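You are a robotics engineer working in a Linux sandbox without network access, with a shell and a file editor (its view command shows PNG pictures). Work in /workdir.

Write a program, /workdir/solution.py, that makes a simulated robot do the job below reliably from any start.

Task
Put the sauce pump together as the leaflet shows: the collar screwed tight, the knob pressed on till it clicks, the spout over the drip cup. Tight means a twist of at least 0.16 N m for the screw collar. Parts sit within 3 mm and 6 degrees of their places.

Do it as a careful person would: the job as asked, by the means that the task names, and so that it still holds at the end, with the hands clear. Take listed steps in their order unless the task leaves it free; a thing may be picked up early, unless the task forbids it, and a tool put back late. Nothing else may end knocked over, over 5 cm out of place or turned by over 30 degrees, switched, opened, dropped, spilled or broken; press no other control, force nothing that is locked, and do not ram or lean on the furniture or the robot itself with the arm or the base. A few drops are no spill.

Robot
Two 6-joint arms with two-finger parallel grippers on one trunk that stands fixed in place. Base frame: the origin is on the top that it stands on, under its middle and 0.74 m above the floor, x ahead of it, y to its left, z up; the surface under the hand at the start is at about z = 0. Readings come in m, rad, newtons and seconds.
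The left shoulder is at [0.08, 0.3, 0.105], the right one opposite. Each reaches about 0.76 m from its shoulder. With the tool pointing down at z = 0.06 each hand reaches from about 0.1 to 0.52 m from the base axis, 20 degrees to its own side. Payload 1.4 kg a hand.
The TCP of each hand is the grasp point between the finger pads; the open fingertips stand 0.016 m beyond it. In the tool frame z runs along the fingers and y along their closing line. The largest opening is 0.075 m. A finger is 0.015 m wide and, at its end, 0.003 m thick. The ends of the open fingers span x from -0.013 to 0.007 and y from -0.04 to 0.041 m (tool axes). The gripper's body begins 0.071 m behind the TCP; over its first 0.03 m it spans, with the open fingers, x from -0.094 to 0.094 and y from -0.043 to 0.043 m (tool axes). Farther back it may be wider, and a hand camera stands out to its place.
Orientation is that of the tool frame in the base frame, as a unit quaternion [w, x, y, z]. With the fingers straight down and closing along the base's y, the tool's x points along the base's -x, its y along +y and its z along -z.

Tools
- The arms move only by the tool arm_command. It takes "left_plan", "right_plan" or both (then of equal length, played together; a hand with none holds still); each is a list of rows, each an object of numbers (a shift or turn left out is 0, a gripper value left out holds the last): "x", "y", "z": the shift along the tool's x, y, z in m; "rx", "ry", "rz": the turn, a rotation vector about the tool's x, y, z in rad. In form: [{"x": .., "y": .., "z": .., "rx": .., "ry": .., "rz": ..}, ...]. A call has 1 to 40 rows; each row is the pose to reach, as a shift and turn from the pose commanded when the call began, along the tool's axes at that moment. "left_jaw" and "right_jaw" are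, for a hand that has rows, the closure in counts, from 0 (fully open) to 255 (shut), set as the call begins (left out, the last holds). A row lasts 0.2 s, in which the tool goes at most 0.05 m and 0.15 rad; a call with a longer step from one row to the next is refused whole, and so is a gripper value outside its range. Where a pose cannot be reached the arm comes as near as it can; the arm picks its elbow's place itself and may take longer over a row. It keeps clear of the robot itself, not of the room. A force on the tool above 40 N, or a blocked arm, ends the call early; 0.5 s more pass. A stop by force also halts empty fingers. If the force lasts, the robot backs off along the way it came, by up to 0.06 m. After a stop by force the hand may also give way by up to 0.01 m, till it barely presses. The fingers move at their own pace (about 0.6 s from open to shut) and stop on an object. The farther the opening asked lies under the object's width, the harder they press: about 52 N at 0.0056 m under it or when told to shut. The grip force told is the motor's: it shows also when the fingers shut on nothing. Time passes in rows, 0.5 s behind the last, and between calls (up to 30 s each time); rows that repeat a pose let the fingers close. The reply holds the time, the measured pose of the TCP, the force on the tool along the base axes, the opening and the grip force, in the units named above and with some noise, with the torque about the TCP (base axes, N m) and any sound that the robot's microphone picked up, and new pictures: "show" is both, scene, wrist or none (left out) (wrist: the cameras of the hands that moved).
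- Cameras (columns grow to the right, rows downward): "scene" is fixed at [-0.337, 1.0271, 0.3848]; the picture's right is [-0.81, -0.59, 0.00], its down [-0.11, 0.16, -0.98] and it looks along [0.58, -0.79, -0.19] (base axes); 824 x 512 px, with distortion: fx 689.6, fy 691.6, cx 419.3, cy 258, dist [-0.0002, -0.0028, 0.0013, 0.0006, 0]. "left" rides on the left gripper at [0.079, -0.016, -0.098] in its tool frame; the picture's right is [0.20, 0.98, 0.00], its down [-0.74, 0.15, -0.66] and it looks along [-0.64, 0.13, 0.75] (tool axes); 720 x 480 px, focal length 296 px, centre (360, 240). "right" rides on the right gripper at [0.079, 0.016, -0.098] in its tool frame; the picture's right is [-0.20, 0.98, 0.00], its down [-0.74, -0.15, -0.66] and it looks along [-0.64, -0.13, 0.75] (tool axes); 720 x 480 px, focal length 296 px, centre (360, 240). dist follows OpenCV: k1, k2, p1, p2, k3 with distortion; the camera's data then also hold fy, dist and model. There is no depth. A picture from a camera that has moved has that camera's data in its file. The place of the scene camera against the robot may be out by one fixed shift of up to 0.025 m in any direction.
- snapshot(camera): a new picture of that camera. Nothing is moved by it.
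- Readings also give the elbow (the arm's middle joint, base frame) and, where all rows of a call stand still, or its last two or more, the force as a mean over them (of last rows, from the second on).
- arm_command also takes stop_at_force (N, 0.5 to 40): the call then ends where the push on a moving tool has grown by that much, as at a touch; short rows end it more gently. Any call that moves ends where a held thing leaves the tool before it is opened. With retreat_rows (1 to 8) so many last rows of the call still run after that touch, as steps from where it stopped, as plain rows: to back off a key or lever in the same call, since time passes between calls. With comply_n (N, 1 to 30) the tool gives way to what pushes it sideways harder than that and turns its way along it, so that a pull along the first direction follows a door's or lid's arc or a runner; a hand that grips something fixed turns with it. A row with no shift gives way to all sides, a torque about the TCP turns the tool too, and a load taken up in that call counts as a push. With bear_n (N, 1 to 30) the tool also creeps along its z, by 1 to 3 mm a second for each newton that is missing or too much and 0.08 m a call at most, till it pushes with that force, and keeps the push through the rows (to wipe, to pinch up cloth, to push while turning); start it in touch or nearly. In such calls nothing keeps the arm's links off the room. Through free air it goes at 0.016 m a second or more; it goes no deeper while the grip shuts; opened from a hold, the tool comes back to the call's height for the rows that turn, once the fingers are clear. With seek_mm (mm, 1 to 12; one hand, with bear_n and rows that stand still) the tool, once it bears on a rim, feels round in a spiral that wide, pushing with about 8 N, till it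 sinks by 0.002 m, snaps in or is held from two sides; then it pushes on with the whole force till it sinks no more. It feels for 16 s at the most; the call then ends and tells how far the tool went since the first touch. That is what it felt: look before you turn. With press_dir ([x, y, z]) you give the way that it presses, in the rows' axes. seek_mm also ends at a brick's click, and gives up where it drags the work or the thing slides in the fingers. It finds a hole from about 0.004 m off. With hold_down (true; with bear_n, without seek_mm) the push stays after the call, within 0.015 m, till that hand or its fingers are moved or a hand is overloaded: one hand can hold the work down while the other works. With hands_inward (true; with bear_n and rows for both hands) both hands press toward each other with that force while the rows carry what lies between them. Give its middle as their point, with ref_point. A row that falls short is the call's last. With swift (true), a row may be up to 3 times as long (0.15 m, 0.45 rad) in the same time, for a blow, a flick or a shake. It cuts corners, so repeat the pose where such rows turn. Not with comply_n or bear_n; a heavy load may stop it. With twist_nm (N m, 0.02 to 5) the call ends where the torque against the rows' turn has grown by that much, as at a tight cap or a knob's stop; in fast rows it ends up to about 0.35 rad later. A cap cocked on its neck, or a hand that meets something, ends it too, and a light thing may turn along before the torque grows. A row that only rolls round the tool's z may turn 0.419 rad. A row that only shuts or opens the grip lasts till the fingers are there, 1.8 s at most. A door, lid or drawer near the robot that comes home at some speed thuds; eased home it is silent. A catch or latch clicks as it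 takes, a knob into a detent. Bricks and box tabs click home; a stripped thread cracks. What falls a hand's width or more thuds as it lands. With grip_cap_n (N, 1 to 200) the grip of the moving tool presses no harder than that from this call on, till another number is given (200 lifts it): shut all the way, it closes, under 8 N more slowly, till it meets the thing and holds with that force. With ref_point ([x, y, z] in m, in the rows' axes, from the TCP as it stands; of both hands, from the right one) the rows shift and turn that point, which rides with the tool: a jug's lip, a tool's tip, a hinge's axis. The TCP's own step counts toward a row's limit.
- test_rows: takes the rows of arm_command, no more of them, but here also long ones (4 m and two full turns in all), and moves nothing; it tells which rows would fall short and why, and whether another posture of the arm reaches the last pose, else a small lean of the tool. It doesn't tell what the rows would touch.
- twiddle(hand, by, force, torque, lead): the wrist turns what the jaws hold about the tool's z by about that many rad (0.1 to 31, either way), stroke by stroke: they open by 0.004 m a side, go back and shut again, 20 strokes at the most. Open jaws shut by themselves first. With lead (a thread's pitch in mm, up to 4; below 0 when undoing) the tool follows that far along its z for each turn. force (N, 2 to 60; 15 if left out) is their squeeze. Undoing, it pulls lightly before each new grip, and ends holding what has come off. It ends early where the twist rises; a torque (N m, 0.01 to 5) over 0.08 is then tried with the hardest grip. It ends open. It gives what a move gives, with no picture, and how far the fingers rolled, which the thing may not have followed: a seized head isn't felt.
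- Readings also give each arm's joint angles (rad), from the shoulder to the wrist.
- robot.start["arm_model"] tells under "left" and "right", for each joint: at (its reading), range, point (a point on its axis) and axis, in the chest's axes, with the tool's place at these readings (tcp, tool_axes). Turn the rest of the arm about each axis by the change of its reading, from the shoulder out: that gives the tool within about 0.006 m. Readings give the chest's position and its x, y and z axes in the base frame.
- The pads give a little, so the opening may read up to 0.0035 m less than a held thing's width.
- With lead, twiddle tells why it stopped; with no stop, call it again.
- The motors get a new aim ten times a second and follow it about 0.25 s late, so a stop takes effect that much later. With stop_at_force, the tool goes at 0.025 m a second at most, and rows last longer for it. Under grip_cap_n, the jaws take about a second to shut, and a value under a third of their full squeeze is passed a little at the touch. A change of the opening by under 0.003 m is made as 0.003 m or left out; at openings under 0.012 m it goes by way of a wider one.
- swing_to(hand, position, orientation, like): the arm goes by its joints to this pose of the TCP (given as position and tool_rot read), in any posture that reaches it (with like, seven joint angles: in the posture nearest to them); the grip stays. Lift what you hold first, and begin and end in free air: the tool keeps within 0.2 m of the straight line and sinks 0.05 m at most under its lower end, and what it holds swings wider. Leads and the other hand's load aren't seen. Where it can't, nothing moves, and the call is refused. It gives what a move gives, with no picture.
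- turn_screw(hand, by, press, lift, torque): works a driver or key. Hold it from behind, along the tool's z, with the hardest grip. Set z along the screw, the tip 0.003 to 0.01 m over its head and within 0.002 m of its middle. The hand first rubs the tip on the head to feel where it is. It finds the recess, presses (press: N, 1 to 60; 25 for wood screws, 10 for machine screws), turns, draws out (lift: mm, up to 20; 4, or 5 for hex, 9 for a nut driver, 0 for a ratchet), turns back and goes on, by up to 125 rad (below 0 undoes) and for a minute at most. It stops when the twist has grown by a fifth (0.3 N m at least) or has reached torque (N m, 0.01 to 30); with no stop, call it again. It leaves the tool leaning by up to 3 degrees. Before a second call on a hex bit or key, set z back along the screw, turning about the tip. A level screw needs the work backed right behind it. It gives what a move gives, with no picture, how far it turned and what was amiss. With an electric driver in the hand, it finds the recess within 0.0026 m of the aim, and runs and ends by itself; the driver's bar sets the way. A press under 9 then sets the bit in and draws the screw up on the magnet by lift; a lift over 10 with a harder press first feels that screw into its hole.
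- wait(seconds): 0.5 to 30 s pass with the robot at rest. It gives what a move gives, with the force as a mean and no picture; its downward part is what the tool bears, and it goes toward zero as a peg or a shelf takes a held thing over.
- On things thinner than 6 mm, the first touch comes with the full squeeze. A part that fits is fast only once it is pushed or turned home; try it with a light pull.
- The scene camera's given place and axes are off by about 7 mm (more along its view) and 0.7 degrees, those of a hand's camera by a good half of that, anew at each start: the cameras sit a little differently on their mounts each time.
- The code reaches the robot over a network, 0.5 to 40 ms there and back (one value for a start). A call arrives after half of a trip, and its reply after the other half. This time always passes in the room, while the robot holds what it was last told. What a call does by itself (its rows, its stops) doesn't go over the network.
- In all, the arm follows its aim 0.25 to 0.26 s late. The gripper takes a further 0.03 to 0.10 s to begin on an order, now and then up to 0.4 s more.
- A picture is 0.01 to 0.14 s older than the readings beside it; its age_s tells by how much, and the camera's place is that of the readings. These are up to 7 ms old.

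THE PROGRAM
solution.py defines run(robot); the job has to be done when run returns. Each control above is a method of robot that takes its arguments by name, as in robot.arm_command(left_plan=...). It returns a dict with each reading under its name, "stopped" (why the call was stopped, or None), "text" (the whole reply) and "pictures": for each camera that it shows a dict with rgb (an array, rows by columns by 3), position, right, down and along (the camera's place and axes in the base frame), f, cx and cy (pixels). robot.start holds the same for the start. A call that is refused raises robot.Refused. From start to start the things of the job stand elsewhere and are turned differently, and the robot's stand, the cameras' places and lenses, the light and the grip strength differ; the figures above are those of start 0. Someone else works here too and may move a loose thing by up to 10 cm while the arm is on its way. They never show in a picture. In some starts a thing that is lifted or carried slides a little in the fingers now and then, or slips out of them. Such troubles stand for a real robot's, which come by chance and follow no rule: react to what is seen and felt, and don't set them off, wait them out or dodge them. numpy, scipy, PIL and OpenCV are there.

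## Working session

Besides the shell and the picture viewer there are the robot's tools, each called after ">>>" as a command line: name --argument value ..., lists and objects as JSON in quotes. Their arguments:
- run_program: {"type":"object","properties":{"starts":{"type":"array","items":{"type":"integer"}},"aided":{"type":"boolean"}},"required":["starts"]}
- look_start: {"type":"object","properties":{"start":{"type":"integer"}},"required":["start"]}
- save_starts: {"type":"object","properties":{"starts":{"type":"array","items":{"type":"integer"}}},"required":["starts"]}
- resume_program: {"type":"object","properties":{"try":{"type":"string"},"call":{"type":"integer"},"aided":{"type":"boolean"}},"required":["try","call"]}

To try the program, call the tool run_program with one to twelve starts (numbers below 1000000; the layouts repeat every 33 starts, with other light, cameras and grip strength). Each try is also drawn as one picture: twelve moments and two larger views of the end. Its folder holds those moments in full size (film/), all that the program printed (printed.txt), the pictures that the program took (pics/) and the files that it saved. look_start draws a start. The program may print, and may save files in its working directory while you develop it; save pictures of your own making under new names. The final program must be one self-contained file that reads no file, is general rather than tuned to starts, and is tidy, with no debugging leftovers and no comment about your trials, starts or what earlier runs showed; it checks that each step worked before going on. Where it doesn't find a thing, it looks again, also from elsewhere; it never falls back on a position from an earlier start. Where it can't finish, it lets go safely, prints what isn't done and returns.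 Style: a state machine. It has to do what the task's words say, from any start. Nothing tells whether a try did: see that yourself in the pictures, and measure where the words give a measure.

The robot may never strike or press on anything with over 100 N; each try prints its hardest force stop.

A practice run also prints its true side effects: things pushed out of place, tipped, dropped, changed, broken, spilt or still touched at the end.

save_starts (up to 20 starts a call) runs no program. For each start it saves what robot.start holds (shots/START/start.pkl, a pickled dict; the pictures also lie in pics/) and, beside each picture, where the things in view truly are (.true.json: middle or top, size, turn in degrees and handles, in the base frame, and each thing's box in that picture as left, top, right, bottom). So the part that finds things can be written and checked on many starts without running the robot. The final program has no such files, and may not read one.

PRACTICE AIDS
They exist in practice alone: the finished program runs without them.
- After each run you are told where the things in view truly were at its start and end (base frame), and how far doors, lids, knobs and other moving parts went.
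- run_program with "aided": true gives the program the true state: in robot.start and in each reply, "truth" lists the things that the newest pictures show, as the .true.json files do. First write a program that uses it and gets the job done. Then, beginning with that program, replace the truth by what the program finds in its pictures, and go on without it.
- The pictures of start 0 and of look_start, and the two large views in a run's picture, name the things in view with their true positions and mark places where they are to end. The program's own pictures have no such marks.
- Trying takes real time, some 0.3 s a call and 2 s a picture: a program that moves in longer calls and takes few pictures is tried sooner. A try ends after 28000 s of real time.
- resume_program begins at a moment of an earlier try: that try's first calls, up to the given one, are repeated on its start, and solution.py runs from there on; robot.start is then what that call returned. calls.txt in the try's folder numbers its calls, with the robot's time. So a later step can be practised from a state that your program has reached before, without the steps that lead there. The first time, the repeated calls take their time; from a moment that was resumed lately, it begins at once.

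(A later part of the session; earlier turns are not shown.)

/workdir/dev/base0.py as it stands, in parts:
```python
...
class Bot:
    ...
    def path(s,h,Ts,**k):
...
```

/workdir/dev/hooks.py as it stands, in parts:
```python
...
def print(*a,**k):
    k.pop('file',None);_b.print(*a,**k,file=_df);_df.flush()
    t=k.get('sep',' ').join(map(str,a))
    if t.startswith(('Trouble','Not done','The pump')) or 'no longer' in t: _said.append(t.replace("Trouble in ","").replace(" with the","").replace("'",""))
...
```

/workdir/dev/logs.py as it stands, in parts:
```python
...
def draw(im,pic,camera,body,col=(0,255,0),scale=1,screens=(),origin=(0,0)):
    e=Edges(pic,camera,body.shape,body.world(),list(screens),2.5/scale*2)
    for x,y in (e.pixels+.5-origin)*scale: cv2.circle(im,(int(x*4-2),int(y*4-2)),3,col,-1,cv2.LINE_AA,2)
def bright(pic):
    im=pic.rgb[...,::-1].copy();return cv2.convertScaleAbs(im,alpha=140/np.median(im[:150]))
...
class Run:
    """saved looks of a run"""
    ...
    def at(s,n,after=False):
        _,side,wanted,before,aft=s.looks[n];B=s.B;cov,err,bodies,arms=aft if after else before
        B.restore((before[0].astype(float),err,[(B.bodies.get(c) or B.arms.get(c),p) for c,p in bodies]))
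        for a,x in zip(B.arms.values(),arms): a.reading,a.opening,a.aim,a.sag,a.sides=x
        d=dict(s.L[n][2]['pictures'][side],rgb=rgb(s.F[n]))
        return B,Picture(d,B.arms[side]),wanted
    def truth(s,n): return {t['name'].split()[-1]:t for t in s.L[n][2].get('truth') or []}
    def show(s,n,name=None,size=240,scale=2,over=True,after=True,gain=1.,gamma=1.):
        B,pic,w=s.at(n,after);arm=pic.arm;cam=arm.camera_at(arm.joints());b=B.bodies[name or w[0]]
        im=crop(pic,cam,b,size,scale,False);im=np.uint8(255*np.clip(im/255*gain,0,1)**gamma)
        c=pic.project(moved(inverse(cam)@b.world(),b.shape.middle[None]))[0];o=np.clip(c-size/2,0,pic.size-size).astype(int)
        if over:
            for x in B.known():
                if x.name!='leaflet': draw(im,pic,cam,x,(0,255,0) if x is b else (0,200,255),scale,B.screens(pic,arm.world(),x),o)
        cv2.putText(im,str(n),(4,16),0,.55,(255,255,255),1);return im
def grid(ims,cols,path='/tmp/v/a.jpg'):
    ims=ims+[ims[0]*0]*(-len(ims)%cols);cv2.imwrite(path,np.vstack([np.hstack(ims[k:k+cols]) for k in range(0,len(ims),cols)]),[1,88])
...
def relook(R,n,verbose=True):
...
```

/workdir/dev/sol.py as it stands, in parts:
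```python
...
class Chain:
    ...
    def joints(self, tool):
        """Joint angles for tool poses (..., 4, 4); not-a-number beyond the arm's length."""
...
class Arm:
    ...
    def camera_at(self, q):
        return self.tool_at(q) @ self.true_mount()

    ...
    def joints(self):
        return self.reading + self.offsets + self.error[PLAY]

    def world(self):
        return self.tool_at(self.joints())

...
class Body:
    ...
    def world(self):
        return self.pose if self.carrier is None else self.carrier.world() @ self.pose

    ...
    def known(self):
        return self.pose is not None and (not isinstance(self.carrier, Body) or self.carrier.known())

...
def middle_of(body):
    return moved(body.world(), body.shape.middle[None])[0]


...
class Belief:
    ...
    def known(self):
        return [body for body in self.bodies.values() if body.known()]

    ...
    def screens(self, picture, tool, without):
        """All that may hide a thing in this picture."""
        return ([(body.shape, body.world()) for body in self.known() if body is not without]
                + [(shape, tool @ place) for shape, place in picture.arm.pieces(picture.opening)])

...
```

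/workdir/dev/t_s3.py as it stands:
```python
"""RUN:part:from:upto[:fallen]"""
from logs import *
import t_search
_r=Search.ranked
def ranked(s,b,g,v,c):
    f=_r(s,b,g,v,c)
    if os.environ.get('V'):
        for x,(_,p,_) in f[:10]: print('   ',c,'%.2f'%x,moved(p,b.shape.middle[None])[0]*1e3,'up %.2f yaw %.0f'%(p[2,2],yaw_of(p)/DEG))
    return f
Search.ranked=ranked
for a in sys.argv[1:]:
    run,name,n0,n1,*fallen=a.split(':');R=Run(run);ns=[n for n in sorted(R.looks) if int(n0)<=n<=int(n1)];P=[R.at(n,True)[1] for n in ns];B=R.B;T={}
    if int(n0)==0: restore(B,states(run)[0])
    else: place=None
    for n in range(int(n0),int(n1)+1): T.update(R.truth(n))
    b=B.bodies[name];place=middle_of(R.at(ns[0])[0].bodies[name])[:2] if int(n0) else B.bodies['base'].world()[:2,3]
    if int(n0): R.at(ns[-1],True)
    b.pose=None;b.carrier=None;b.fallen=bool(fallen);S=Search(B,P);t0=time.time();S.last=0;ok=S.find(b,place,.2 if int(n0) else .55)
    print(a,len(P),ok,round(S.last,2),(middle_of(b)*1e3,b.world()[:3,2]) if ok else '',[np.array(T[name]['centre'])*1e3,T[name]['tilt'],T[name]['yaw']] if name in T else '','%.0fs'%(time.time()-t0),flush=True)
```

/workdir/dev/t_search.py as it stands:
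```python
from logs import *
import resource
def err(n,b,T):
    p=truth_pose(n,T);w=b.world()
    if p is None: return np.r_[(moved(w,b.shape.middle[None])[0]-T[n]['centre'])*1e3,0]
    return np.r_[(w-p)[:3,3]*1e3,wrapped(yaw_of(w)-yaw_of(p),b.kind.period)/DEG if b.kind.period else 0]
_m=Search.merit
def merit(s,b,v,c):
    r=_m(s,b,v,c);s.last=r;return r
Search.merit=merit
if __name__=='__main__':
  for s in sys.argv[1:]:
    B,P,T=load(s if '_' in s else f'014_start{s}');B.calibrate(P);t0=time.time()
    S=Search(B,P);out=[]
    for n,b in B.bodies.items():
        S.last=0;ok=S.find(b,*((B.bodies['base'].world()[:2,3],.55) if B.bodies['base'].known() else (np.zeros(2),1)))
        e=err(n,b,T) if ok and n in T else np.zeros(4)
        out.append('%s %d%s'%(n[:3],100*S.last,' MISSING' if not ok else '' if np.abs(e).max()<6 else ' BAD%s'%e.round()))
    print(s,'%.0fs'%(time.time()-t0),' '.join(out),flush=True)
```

```bash
cd /workdir/dev; for s in 7 8 9 10 11 12 13 14; do d=../runs/024_start$s; echo $s $(stat -c '%y' $d/dbg.txt | cut -c12-19) first $(stat -c '%y' $(ls $d/pics/*.png | sed -n 4p) | cut -c12-19) pics $(ls $d/pics/*.png | wc -l) $(stat -c '%y' $d/film.png | cut -c12-19); done; python - <<'EOF'
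import glob,os,time,numpy as np
for s in (7,14):
    t=sorted(os.path.getmtime(f) for f in glob.glob(f'/workdir/runs/024_start{s}/pics/*.png'))
    print(s,[time.strftime('%H:%M',time.gmtime(x)) for x in t[::len(t)//14]])
EOF
grep -n "^[0-9]* #" ../runs/024_start7/dbg.txt | awk '{print $3}' | sort | uniq -c | sort -rn | head -5
```

```text
7 10:38:14 first 00:00:00 pics 635 00:00:00
8 07:26:51 first 00:00:00 pics 300 00:00:00
9 07:37:15 first 00:00:00 pics 285 00:00:00
10 07:30:54 first 00:00:00 pics 305 00:00:00
11 06:49:29 first 00:00:00 pics 56 00:00:00
12 07:10:17 first 00:00:00 pics 203 00:00:00
13 07:19:43 first 00:00:00 pics 181 00:00:00
14 07:25:17 first 00:00:00 pics 196 00:00:00
7 ['00:00', '00:00', '00:00', '00:00', '00:00', '00:00', '00:00', '00:00', '00:00', '00:00', '00:00', '00:00', '00:00', '00:00', '00:00']
14 ['00:00', '00:00', '00:00', '00:00', '00:00', '00:00', '00:00', '00:00', '00:00', '00:00', '00:00', '00:00', '00:00', '00:00']
     97 grasp
     80 screw
     74 regrip
     46 resume
     33 choose
```

```bash
cd /workdir/dev; echo "== 7 collar"; awk '/TEST DROP collar/{f=1} f{print}' ../runs/024_start7/dbg.txt | grep -v "^   to \|at grip\|opening\|regrip\|grasp" | cut -c1-130 | head -32; echo "== normal screw"; grep -h " deg, z" ../runs/024_start{9,10,13,14}/dbg.txt ../runs/023_start{0,3,5,25}/dbg.txt | awk '{printf "%s:%s ",$1,$4}'; echo; echo "== 8 knob"; awk '/TEST DROP knob/{f=1} f{print}' ../runs/024_start8/dbg.txt | cut -c1-130 | head -24
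```

```text
== 7 collar
   TEST DROP collar [201.27 361.33  95.45]
Trouble in 'carry' with the collar: test drop
801 #599 take_up
802 #600 back_away
806 #602 resume
806 #602 find_again
  found collar [20.85  1.92 20.97] [230.74 363.75  20.97] [-0.13 -0.99  0.  ]
830 #622 resume
830 #622 choose
  collar left cost 4.0 tilt 33 relay False
830 #622 approach
   align [-0.6   0.99 -0.71] 0.2 bas0.19/321 jar0.81/53 lid0.69/188 bar0.46/152 cup0.42/142 col0.73/130
852 #635 lift
   held [-0.22  0.64  2.18 -0.57 -0.55  1.03] col0.44/47 bas0.38/370 jar0.77/49 lid0.72/105 bar0.46/89 cup0.12/69 hold 0.40/0.42
854 #637 carry
861 #640 insert
   align [-3.4   3.38 -8.12] 1.9 col0.44/46 lid0.65/75 bar0.04/231 plu0.26/67 hold 0.42/0.51
   align [2.65 0.35 5.15] 1.2 col0.60/47 lid0.66/43 bar0.36/146 plu0.51/80 hold 0.56/0.66
   align [-1.04 -0.17  0.1 ] 0.4 col0.59/47 lid0.75/61 bar0.39/195 plu0.57/74 hold 0.55/0.68
   align [-1.2  -0.34  0.35] 0.3 col0.59/47 lid0.77/62 bar0.40/199 plu0.55/74 hold 0.55/0.55
   align [ 0.67 -0.42  0.18] 0.2 col0.59/47 lid0.79/59 bar0.42/192 plu0.61/73 hold 0.55/0.66
   seen 54.1 col0.59/45 lid0.76/85 bar0.41/224 plu0.59/64
   seen 42.6 col0.37/44 lid0.71/123 bar0.33/181 plu-0.00/48
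899 #664 release
904 #667 check
   seated [-4.64 -3.14 11.46  2.44 -0.06  0.  ] lid0.67/198 bar0.33/148 plu0.41/41 col0.56/106 
Trouble in 'check' with the collar: it does not sit right
904 #668 back_away
906 #669 resume
906 #669 choose
  collar left cost 1.0 tilt 24 relay False
906 #669 approach
== normal screw
75:8.2 225:7.2 380:6.0 530:4.3 690:3.0 860:2.5 1025:0.3 1092:0.9 85:8.3 265:7.0 450:5.8 620:3.9 790:2.6 970:1.7 1081:0.7 60:8.9 200:6.9 350:5.8 500:4.6 655:2.9 825:1.3 990:-0.3 1101:-1.2 90:8.6 255:6.7 420:5.4 590:4.0 755:2.2 925:1.2 1086:-0.4 85:9.1 255:6.9 445:6.4 625:3.8 800:2.2 975:1.0 1092:-0.0 80:8.3 235:7.1 385:5.7 545:4.3 695:3.5 855:2.1 1015:0.7 1087:0.1 50:7.9 165:7.6 290:6.5 420:5.5 535:4.0 655:3.0 775:2.1 900:1.1 1040:-1.1 1107:-1.5 80:8.7 245:7.1 400:4.8 560:4.3 720:2.6 880:1.5 1045:0.6 1087:-2.4 
== 8 knob
   TEST DROP knob [ 273.67 -178.11  100.38]
Trouble in 'carry' with the knob: test drop
1161 #737 take_up
1162 #738 back_away
1166 #740 resume
1166 #740 find_again
  found knob [95.12 17.17 14.05] [ 381.61 -106.49   14.05] [-0.26 -0.03  0.97]
1191 #758 resume
1191 #758 choose
  knob right cost 1.4 tilt 38 relay False
1191 #758 approach
Trouble in 'approach' with the knob: the knob is not where it was
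1202 #763 back_away
1204 #764 resume
1204 #764 find_again
1210 #770 resume
1210 #770 choose
  knob left cost 1.8 tilt 39 relay False
1210 #770 approach
Trouble in 'approach' with the knob: the knob is not where it was
1220 #777 back_away
1223 #778 resume
1223 #778 find_again
1234 #785 resume
```

```bash
cd /workdir/dev; echo "== 12 spring"; awk '/TEST DROP spring/{f=1} f{print}' ../runs/024_start12/dbg.txt | cut -c1-150 | head -60
```

```text
== 12 spring
   TEST DROP spring [201.39 -37.26 113.76]
Trouble in 'carry' with the spring: test drop
377 #269 take_up
378 #270 back_away
382 #272 resume
382 #272 find_again
  found spring [-109.5   -16.28   11.04] [107.11  13.1   11.04] [-0.89  0.45  0.  ]
401 #290 resume
401 #290 choose
  spring right cost 4.5 tilt 0 relay False
401 #290 approach
Trouble in 'approach' with the spring: the spring is not where it was
422 #295 back_away
424 #296 resume
424 #296 find_again
435 #303 resume
435 #303 choose
  spring right cost 4.5 tilt 0 relay False
435 #303 approach
   align [-0.14 -0.45  0.45] 0.5 bas0.39/507 jar0.71/23 cup0.50/71 spr0.26/483 kno0.54/77 rin0.60/79
450 #309 grasp
   at grip [-0.22  0.56 -2.08] [ 1.14  0.21 -0.04] bas0.50/293 cup0.51/30 spr0.14/560 kno0.15/21 rin0.50/53
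   at grip [-0.55  0.6   1.22] [-0.15  0.01  0.74] bas0.51/288 cup0.53/37 spr0.17/564 kno0.55/36 rin0.52/67
   opening 22.5 of 22.6 15.9
458 #314 lift
   held [-0.09  1.28 -0.66  0.49  0.35 -0.11] spr0.22/491 bas0.44/384 cup0.43/50 kno0.57/24 rin0.54/83 hold 0.19/0.19
460 #316 carry
Trouble in 'carry' with the spring: the base is not where it was
470 #322 take_up
   examined 0.34/0.35 [ 0.17 -0.    0.23 -0.4  -0.05 -0.23]
481 #333 resume
481 #333 find_again
488 #339 resume
488 #339 carry
Trouble in 'carry' with the spring: the base is not where it was
496 #345 take_up
   examined 0.33/0.34 [ 0.16 -0.01  0.17 -0.43 -0.04 -0.18]
507 #356 resume
507 #356 find_again
514 #362 resume
514 #362 carry
Trouble in 'carry' with the spring: the base is not where it was
522 #368 take_up
   examined 0.34/0.34 [ 0.15  0.01  0.14 -0.44  0.01 -0.2 ]
533 #379 resume
533 #379 find_again
  found base [-51.41  16.07  18.28] [179.8  173.99  18.28] [ 0.   -0.01  1.  ]
566 #401 resume
566 #401 carry
Trouble in 'carry' with the spring: the base is not where it was
586 #406 take_up
   examined 0.34/0.34 [ 0.13  0.02  0.15 -0.43  0.05 -0.11]
597 #417 resume
597 #417 find_again
  found base [10.9  -3.43 18.29] [190.7  170.57  18.29] [-0.  0.  1.]
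628 #438 resume
628 #438 carry
Trouble in 'carry' with the spring: the base is not where it was
642 #443 take_up
   examined 0.36/0.36 [ 0.12 -0.01 -0.01 -0.4  -0.07 -0.02]
```

```bash
cd /workdir/dev; awk '/TEST DROP knob/{f=1} f{print}' ../runs/024_start8/dbg.txt | cut -c1-100 | sed -n 24,40p; cat > t_v.py <<'EOF'
from logs import *
ims=[]
R=Run('024_start12');ns=sorted(R.looks)
for lo,hi in ((317,322),(340,345)):
    n=[k for k in ns if lo<=k<=hi][-1];B,pic,fits=relook(R,n);B,pic,w=R.at(n);im=bright(pic);cam=pic.arm.camera_at(pic.arm.joints())
    for b in B.known():
        if b.name in('base','jar','lid','barrel','cup'): draw(im,pic,cam,b,screens=B.screens(pic,pic.arm.world(),b))
    ims.append(im)
R=Run('024_start8');ns=sorted(R.looks)
for lo,hi in ((759,763),(764,768),(771,777),(779,783)):
    n=[k for k in ns if lo<=k<=hi][-1];B,pic,w=R.at(n);im=bright(pic);cam=pic.arm.camera_at(pic.arm.joints());draw(im,pic,cam,B.bodies['knob']);ims.append(im);t=R.truth(n).get('knob');print(n,middle_of(B.bodies['knob']),t and (t['centre'],t['tilt']))
grid([cv2.resize(i,None,fx=.72,fy=.72,interpolation=cv2.INTER_AREA) for i in ims],3)
EOF
python t_v.py
```

```text
1234 #785 resume
1234 #785 choose
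  knob left cost 1.9 tilt 29 relay False
1234 #785 approach
Trouble in 'approach' with the knob: the knob is not where it was
1240 #788 back_away
1243 #789 resume
1243 #789 find_again
1271 #813 survey
  missing ['knob']
1336 #880 resume
Trouble in 'resume' with the knob: it is not found
1336 #880 survey
  missing ['knob']
1419 #958 resume
Trouble in 'resume' with the knob: it is not found
1419 #958 survey
    spring q 0.35 n 107 True [ 0.24  0.41  0.25 10.43 -6.23 -2.89]
    spring q 0.31 n 104 True [ 0.24  0.34  0.23  6.26 -4.48 -1.63]
763 [ 0.38 -0.11  0.01] ([0.381, -0.104, 0.014], 180)
767 [ 0.38 -0.11  0.01] ([0.381, -0.104, 0.014], 180)
777 [ 0.38 -0.11  0.01] ([0.381, -0.104, 0.014], 180)
782 [ 0.38 -0.11  0.01] ([0.381, -0.104, 0.014], 180)
```

View /tmp/v/a.jpg

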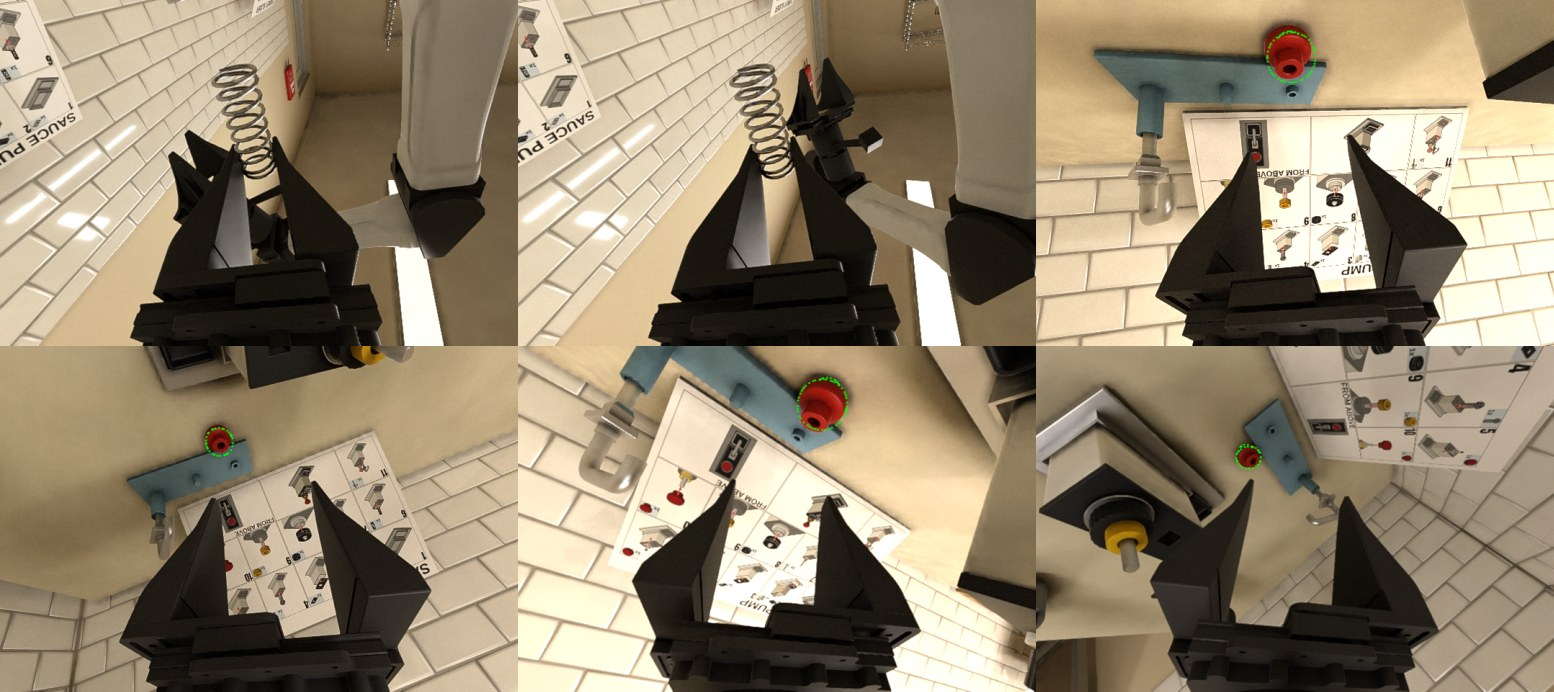

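```bash
cd /workdir/dev; export OMP_NUM_THREADS=1; V=1 python t_s3.py 024_start8:knob:740:758:f 024_start7:collar:602:622:f; cat > t_v.py <<'EOF'
from logs import *
ims=[]
R=Run('024_start7');ns=sorted(R.looks)
for n in [k for k in ns if 603<=k<=690][:18]:
    ims.append(R.show(n,'collar',120,2,False,gain=2.2,gamma=.7))
grid(ims,6)
EOF
python t_v.py
```

```text
    2 0.31 [ 380.49 -107.66   13.5 ] up 1.00 yaw 0
    2 0.27 [ 380.49 -104.66   13.5 ] up -1.00 yaw 180
    2 0.24 [ 380.49 -104.66   16.6 ] up 0.44 yaw 78
    2 0.22 [ 377.49 -104.66   19.8 ] up 0.00 yaw 94
    6 0.29 [ 380.49 -107.66   13.5 ] up 1.00 yaw 0
    6 0.28 [ 380.49 -104.66   13.5 ] up -1.00 yaw 180
    6 0.27 [ 380.49 -104.66   13.5 ] up -1.00 yaw 180
    6 0.26 [ 380.49 -104.66   16.6 ] up 0.44 yaw 78
    6 0.25 [ 380.49 -107.66   13.5 ] up 1.00 yaw 0
    6 0.24 [ 377.49 -104.66   19.8 ] up 0.00 yaw 94
    6 0.24 [ 380.49 -104.66   16.6 ] up 0.44 yaw 78
    6 0.17 [ 377.49 -104.66   19.8 ] up 0.00 yaw 94
024_start8:knob:740:758:f 6 True 0.31 (array([ 381.67, -106.52,   14.29]), array([-0.26, -0.02,  0.97])) [array([ 381., -104.,   14.]), 180, -71.0] 2s
    2 0.46 [231.89 362.83  21.  ] up 0.00 yaw 180
    2 0.18 [234.89 359.83   8.7 ] up 1.00 yaw 0
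    2 0.08 [234.89 359.83   8.7 ] up -1.00 yaw 180
    6 0.43 [231.89 362.83  21.  ] up 0.00 yaw 180
    6 0.42 [231.89 362.83  21.  ] up 0.00 yaw 180
    6 0.17 [234.89 359.83   8.7 ] up 1.00 yaw 0
    6 0.09 [234.89 359.83   8.7 ] up -1.00 yaw 180
    6 0.09 [234.89 359.83   8.7 ] up 1.00 yaw 0
    6 0.05 [234.89 359.83   8.7 ] up -1.00 yaw 180
024_start7:collar:602:622:f 6 True 0.43 (array([230.74, 363.75,  20.97]), array([-0.13, -0.99,  0.  ])) [array([233., 356.,  21.]), 90, -7.0] 2s
```

```bash
cd /workdir/dev; ls; wc -l src/*; cat drops.txt; cat src/j_hands.py
```

```text
__pycache__
ba0.py
base0.py
cal10.pkl
cal2.py
cal_008_start0.pkl
cal_008_start10.pkl
cal_008_start3.pkl
cams10.pkl
devrun.py
dims.py
drops.txt
ed.py
expl.py
fba.pkl
fba.py
fing.py
fit2_a.pkl
fit2_b.pkl
hand0.py
hand1.py
hooks.py
hooks_bak.py
kin0.py
kin1.py
lag.py
lag2.py
lag3.py
lag4.py
layouts.pkl
loc.pkl
loc.py
logs.py
mba.py
mba1.pkl
mba2.pkl
mba2.py
mba3.pkl
mba3.py
mba4.pkl
mba4.py
mk.py
old_sol.py
pics.py
refit.py
rep.py
replay.py
rough.pkl
rough.py
seg.sh
selfc.py
show.py
smoke.py
sol.py
src
src_019
src_019b
src_020
src_022
src_023
src_024
surv.py
t1.py
t2.py
t_bias.py
t_cal.py
t_coil.py
t_col.py
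t_cover.py
t_cover2.py
t_err.py
t_fall.py
t_fit.py
t_fit2.py
t_gate.py
t_helix.py
t_hold.py
t_key.py
t_plan.py
t_rival.py
t_route.py
t_s2.py
t_s3.py
t_search.py
t_self.py
t_slide.py
t_spr.py
t_trace.py
t_true.py
t_turn.py
t_turn2.py
t_v.py
t_why.py
t_why2.py
th10.pkl
touch.py
x.py
   172 src/a_geometry.py
   118 src/b_shape.py
   244 src/c_models.py
   124 src/d_picture.py
   431 src/e_belief.py
   323 src/f_search.py
   139 src/g_driver.py
   157 src/h_room.py
   367 src/i_planner.py
   270 src/j_hands.py
   458 src/k_job.py
  2803 total
7 cup barrel collar spout
8 spring ring knob
9 lid plunger knob
10 cup ball spout
11 barrel plunger spout
12 spring collar knob
13 lid ring ball
14 jar barrel plunger
# ---------------------------------------------------------------------------
# Hands: travelling, looking, and bringing the tool to a pose by eye.
# ---------------------------------------------------------------------------

BACK_OFF = np.array([6, 7, 9, 12, 8, 12]) * 1e-3
NO_WRENCH = np.zeros(6)
EMPTY = 3 * MM
WARINESS = 0.62
LOOKOUTS = [(bearing, *ring, roll) for bearing in range(-90, 91, 12) for roll in (-90, -45, 0, 45, 90)
            for ring in ((0.22, 0.225, 18), (0.25, 0.27, 28), (0.31, 0.23, 23), (0.36, 0.26, 32), (0.43, 0.24, 35))]
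PARKS = [(bearing, *ring) for bearing in range(-30, 91, 10) for ring in ((0.2, 0.26, 27), (0.27, 0.28, 31))]


def push(force, point):
    """The wrench of a force that acts at a point."""
    return np.r_[force, np.cross(point, force)]


class Hands:
    def __init__(self, robot):
        self.belief = Belief(robot.start)
        self.driver, self.room = Driver(robot, self.belief), Room(self.belief)
        self.picture, self.wariness = None, WARINESS
        self.lenses = {arm: Picture(robot.start["pictures"][side], arm) for side, arm in self.belief.arms.items()}

    def clear(self, arm, postures, opening, least):
        """Which postures are in easy reach and at some distance from everything."""
        fine = arm.ease(postures) > 0.03
        fine[fine] = self.room.clearances(arm, postures[fine], opening, self.belief.held(arm)).min(0) > least
        return fine

    def travel(self, arm, goal, opening=None, back_off=None):
        """Go to a posture by a clear way, if need be by way of a small step back from it."""
        if arm.room(goal) < 0:
            raise NoWay("out of reach")
        ending = [] if back_off is None else [goal]
        routes = self.room.routes(arm, goal + back_off if ending else goal, max(arm.opening, opening or 0))
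        for route in itertools.islice(routes, 6):
            if self.driver.allows(arm, route + ending):
                self.driver.follow(arm, route + ending, pause=bool(ending), opening=opening)
                return
        raise NoWay("no clear way")

    def slide(self, arm, tool, wrench=None, speed=0.03, **options):
        """Bring the tool straight to a pose."""
        count = int(np.linalg.norm(step_between(arm.world(), tool) * [1, 1, 1, 0.1, 0.1, 0.1]) / 0.008) + 1
        self.driver.follow(arm, arm.joints_for(between(arm.world(), tool, count)), speed / 0.21, wrench, **options)

    def rise(self, arm):
        """Leave a place about which nothing is known, upward and leaning outward as the height needs."""
        tool = arm.world()
        across = about(EZ, outward(arm, tool[:3, 3]))[:, 1]
        tools = [pose(tool[:3, 3] + up * EZ, turn(-lean * DEG * across) @ tool[:3, :3])
                 for up, lean in ((0.025, 3), (0.05, 9), (0.085, 17), (0.12, 25))]
        self.driver.follow(arm, arm.joints_for(np.array(tools)))
        self.driver.pin(arm)

    def shift(self, arm, way, speed=0.05, lean=0.0, **options):
        """Shift the tool straight along a way, as far as the arm can follow. It may lean outward for that."""
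        start, postures = arm.world(), []
        across, least = about(EZ, outward(arm, start[:3, 3]))[:, 1], min(0.01, arm.room(arm.joints()) - 0.003)
        for part in np.arange(1, 13) / 12:
            q = arm.joints_for(pose(start[:3, 3] + part * way, about(across, -np.linspace(0, part * lean, 9)) @ start[:3, :3]))
            if not (arm.room(q) > least).any():
                break
            postures.append(q[np.argmax(arm.room(q) > least)])
        if postures:
            self.driver.follow(arm, postures, speed / 0.21, **options)

    def back_out(self, arm):
        """Draw the open fingers back along themselves or else, if the robot will not, upward."""
        try:
            self.shift(arm, -STANDOFF * arm.world()[:3, 2], lean=20 * DEG)
        except Stopped:
            self.shift(arm, STANDOFF * EZ, lean=20 * DEG)
        self.driver.pin(arm)

    def open(self, arm, width, opening):
        """Open the fingers round a part of some width, without wedging them."""
        self.driver.stay(arm, 3, opening=opening)
        if arm.opening < opening - 4 * MM:
            self.driver.stay(arm, 3)
        if arm.opening < opening - 4 * MM:
            self.driver.stay(arm, 3, opening=max(arm.opening - 4 * MM, width + 3 * MM))

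    def make_way(self, arm, tool):
        """Park the other arm where it is well clear of this one's work at some pose."""
        other, q = self.belief.other(arm), arm.joints_for(tool)
        if arm.room(q) < 0:
            raise NoWay("out of reach")
        centres, radii = self.room.balls(arm, self.room.raised(arm, q)[::4], WIDEST)
        parks = np.array([other.joints()] + [ring_posture(other, *park) for park in PARKS])
        parks = parks[np.r_[True, self.clear(other, parks[1:], other.opening, MARGIN)]]
        gaps = np.array([apart(centres, radii, *self.room.balls(other, q[None], other.opening), 9 * MM).min()
                         for q in parks])
        merits = np.minimum(gaps, 0.1) - 0.01 * np.abs(parks - parks[0]).max(1) + 0.015 * (np.arange(len(parks)) == 0)
        if merits.argmax():
            self.travel(other, parks[merits.argmax()])

    def park(self, arm):
        """Draw a hand back to a place near its own foot that is well clear of all things."""
        parks = np.array([ring_posture(arm, *park) for park in PARKS])
        parks = parks[self.clear(arm, parks, arm.opening, MARGIN)]
        places = np.array([middle_of(body) for body in self.belief.known() if body.name != "leaflet"]).reshape(-1, 3)
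        gaps = np.linalg.norm(arm.tool_at(parks)[:, None, :3, 3] - places, axis=2).min(1, initial=0.25)
        for k in np.argsort(0.02 * np.abs(parks - arm.joints()).max(1) - gaps)[:5]:
            with contextlib.suppress(NoWay):
                return self.travel(arm, parks[k])

    def sights(self, arm, postures, points):
        """How much of some points the camera would see from each posture."""
        lens, local = self.lenses[arm], moved(inverse(arm.camera_at(postures)), points)
        pixels = lens.project(local)
        columns, rows = np.moveaxis(np.clip(pixels, 0, lens.size - 1).astype(int), -1, 0)
        return ((local[..., 2] > 0.05) & lens.inside(pixels, 15) & (lens.hand[rows, columns] == 0)).mean(1)

    def look(self, arm, *wanted):
        """Take a picture and learn from the things near by; the wanted ones may have moved. Tells how all fit."""
        load, fits = self.belief.held(arm), {}
        if load is not None and arm.opening < EMPTY:
            raise Trouble("it has slipped out of the fingers")
        self.picture, eye = self.driver.picture(arm), arm.camera_at(arm.joints())[:3, 3]
        if load is None and arm.opening > WIDEST - MM:
            self.belief.observe_fingers(self.picture)
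        for body in sorted(self.belief.known(), key=lambda each: (each is not load, -each.shape.reach)):
            if body is load:
                self.belief.loosen(body, carried(body.pose, IN_FINGERS / 100))
                fits[body] = self.belief.fit(self.picture, body)
            elif body in wanted and not body.fast:
                leeway = resting_doubt(body.world(), 6, 6) if body.carrier is None else spread([2, 2, 4], 3)
                fits[body] = self.belief.fit(self.picture, body, leeway)
            elif body.name != "leaflet" and np.linalg.norm(middle_of(body) - eye) < 0.33:
                fits[body] = self.belief.fit(self.picture, body)
        self.last = " ".join(f"{b.name[:3]}{f.quality:.2f}/{f.count:.0f}" for b, f in fits.items() if f.count)  # dbg
        return fits

    def missing(self):
        """The loose things that have twice not been where they were thought to be."""
        return [body for body in self.belief.known() if body.misses >= 2 and body.root() is body and not isinstance(body.carrier, Arm)]

    def watch(self, arm, body):
        """Look, and make sure that a thing, its loose neighbours and the load are where they are thought to be."""
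        root, load = body.root(), self.belief.held(arm)
        fits = self.look(arm, body)
        if root is not load and not any(fit.good for each, fit in fits.items() if each.root() is root):
            root.misses = 2
        if self.missing():
            raise Trouble(f"the {self.missing()[0].name} is not where it was")
        for each in dict.fromkeys((body, load)):
            if each and each.kind.mark and not isinstance(each.carrier, Body) and fits[each].count >= 12:
                if self.belief.find_turn(self.picture, each):
                    fit = self.belief.fit(self.picture, each)
                    self.last += f" turn {fit.quality:.2f}/{fit.count:.0f} {yaw_of(each.world()) / DEG:.0f} v{each.turn_votes.max():.0f}"  # dbg
        if load is not None and self.wariness > 0:
            _, own, best = rival_pose(self.picture, load)
            self.last += f" hold {own:.2f}/{best:.2f}"  # dbg
            if own < self.wariness * best:
                print("   ", self.last)  # dbg
                raise Trouble("it seems to have slid in the fingers")

    def examine(self, arm):
        """Find how the load lies in the fingers, from pictures whose backgrounds differ and so drop out."""
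        load, pictures = self.belief.held(arm), []
        postures = np.array([ring_posture(arm, *lookout) for lookout in LOOKOUTS if lookout[-1] == 0])
        postures = postures[self.clear(arm, postures, arm.opening, 0.035)]
        for q in sorted(postures, key=lambda each: np.abs(each - arm.joints()).sum()):
            if len(pictures) < 3 and all(abs(q[0] - arm.offsets[0] - each.reading[0]) > 0.3 for each in pictures):
                with contextlib.suppress(NoWay):
                    self.travel(arm, q)
                    pictures.append(self.driver.picture(arm))
        if pictures:
            pictures[-1].rgb = np.median([each.rgb for each in pictures], axis=0).astype(np.uint8)
            place, own, best = rival_pose(pictures[-1], load)
            print(f"   examined {own:.2f}/{best:.2f}", step_between(np.eye(4), place @ inverse(load.pose)) / np.repeat([MM, DEG], 3))  # dbg
            if best > 1.15 * own + 0.03:
                load.pose = place
                self.belief.loosen(load, carried(place, IN_FINGERS / 9))
            else:
                self.wariness -= 0.25

    def look_round(self, place, reach, count, *wanted):
        """Look from several sides at what lies round a place; gives the fits after each picture."""
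        points = np.array([place + reach * np.array([*way, 0]) for way in itertools.product((-0.7, 0, 0.7), repeat=2)])
        options, been = [], []
        for arm in self.belief.arms.values():
            if self.belief.held(arm) is None:
                postures = np.array([ring_posture(arm, *lookout) for lookout in LOOKOUTS])
                postures = postures[self.clear(arm, postures, arm.opening, MARGIN)]
                eyes = arm.camera_at(postures)[:, :3, 3]
                merits = self.sights(arm, postures, points) / np.linalg.norm(eyes - place, axis=1)
                options += zip(merits, itertools.repeat(arm), postures, eyes)
        for merit, arm, q, eye in sorted(options, key=lambda option: -option[0])[:150]:
            if len(been) < count and merit > 0 and all(np.linalg.norm(eye - other) > 0.07 for other in been):
                with contextlib.suppress(NoWay):
                    self.travel(arm, q)
                    been.append(eye)
                    yield self.look(arm, *wanted)

    def look_down(self, arm, point):
        """Look at a point from straight above. Tells whether the hand can get there."""
        heading = outward(arm, point)
        rotations = np.array([tool_rotation(heading + aside * DEG, tilt * DEG) @ about(EX, lean * DEG) @ about(EZ, roll * DEG)
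                              for aside, tilt, lean, roll in itertools.product(
                                  (-20, 0, 20), (5, 15, 25), (-30, -15, 0, 15, 30), (-110, -90, -70, 70, 90, 110))])
        postures = np.concatenate([arm.joints_for(pose((*point[:2], z) - rotations @ arm.mount[:3, 3], rotations))
                                   for z in (0.25, 0.28, 0.31)])
        postures = postures[self.clear(arm, postures, arm.opening, 0.015)]
        postures = postures[self.sights(arm, postures, point + 0.02 * np.r_[np.eye(3), -np.eye(3)]) == 1]
        for q in sorted(postures, key=lambda each: np.abs(each - arm.joints()).sum())[:6]:
            with contextlib.suppress(NoWay):
                self.travel(arm, q)
                self.look(arm)
                return True
        return False

    def colours_in(self, barrel):
        """The share of each colour in the barrel's mouth, looked into from above by either hand."""
        for arm in sorted(self.belief.arms.values(), key=lambda each: each is not self.picture.arm):
            if self.look_down(arm, barrel.world()[:3, 3]):
                mouth = self.picture.cover(arm.camera_at(arm.joints()), [(MOUTH, barrel.world())]) > 0
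                return {colour: (self.picture.colours[mouth] == k).mean() for k, colour in enumerate(COLOURS)}
        return None

    @staticmethod
    def back_off(arm, tool, way):
        """A small step of each joint, against the way it turns when the tool goes on from a pose."""
        change = arm.joints_for(shifted(tool, 0.01 * way)) - arm.joints_for(tool)
        return -np.where(np.abs(change) > 1e-3, np.sign(change), 1) * BACK_OFF

    def come_near(self, arm, tool, way, opening, body, above=0.0):
        """Go to a safe posture near a tool pose, with the hand over some height and a thing in sight."""
        goal, width = arm.joints_for(tool), opening or arm.opening
        postures = np.r_[self.room.raised(arm, goal),
                         arm.joints_for(np.array([shifted(tool, -back * way) for back in (0.015, 0.03, 0.05, 0.08)]))]
        postures = postures[self.clear(arm, postures, width, 8 * MM)]
        if not len(postures):
            raise NoWay("no room to come near")
        gaps = self.room.clearances(arm, postures, width, self.belief.held(arm)).min(0)
        tools = arm.tool_at(postures)
        costs = (np.linalg.norm(tools[:, :3, 3] - tool[:3, 3], axis=1) + 0.1 * np.abs(postures - goal).max(1)
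                 + 12 * (MARGIN - gaps).clip(0) + 3 * (above - tools[:, 2, 3]).clip(0)
                 - 0.2 * self.sights(arm, postures, moved(body.world(), body.kind.core)))
        for k in np.argsort(costs)[:4]:
            with contextlib.suppress(NoWay):
                return self.travel(arm, postures[k], opening, self.back_off(arm, tool, way))
        raise NoWay("no clear way")

    def align(self, arm, goal, way, body, tolerance):
        """Bring the tool to goal(), which may change with each look at a thing, ready to go on along a way.

        Each joint arrives turning as it will go on, so that its friction is the same each time.
        """
        back_off = self.back_off(arm, goal(), way)
        for attempt in range(7):
            q = arm.joints_for(goal())
            if np.abs(q - arm.joints()).max() > 0.08:
                self.travel(arm, q, back_off=back_off)
            else:
                self.driver.follow(arm, [q + back_off, q], pause=True)
            self.watch(arm, body)
            point = body.pose[:3, 3] if body.carrier is arm else np.zeros(3)
            miss = moved(arm.world(), point[None])[0] - moved(goal(), point[None])[0]
            aside, askew = np.linalg.norm(np.cross(miss, way)), np.linalg.norm(step_between(arm.world(), goal())[3:])
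            print(f"   align {miss / MM} {askew / DEG:.1f}", self.last)  # dbg
            if max(aside / tolerance, askew / (1.2 * DEG)) < 1 + attempt / 4:
                return
            if attempt > 1 and aside > 6 * MM:
                raise Trouble("the hand does not get there")
```

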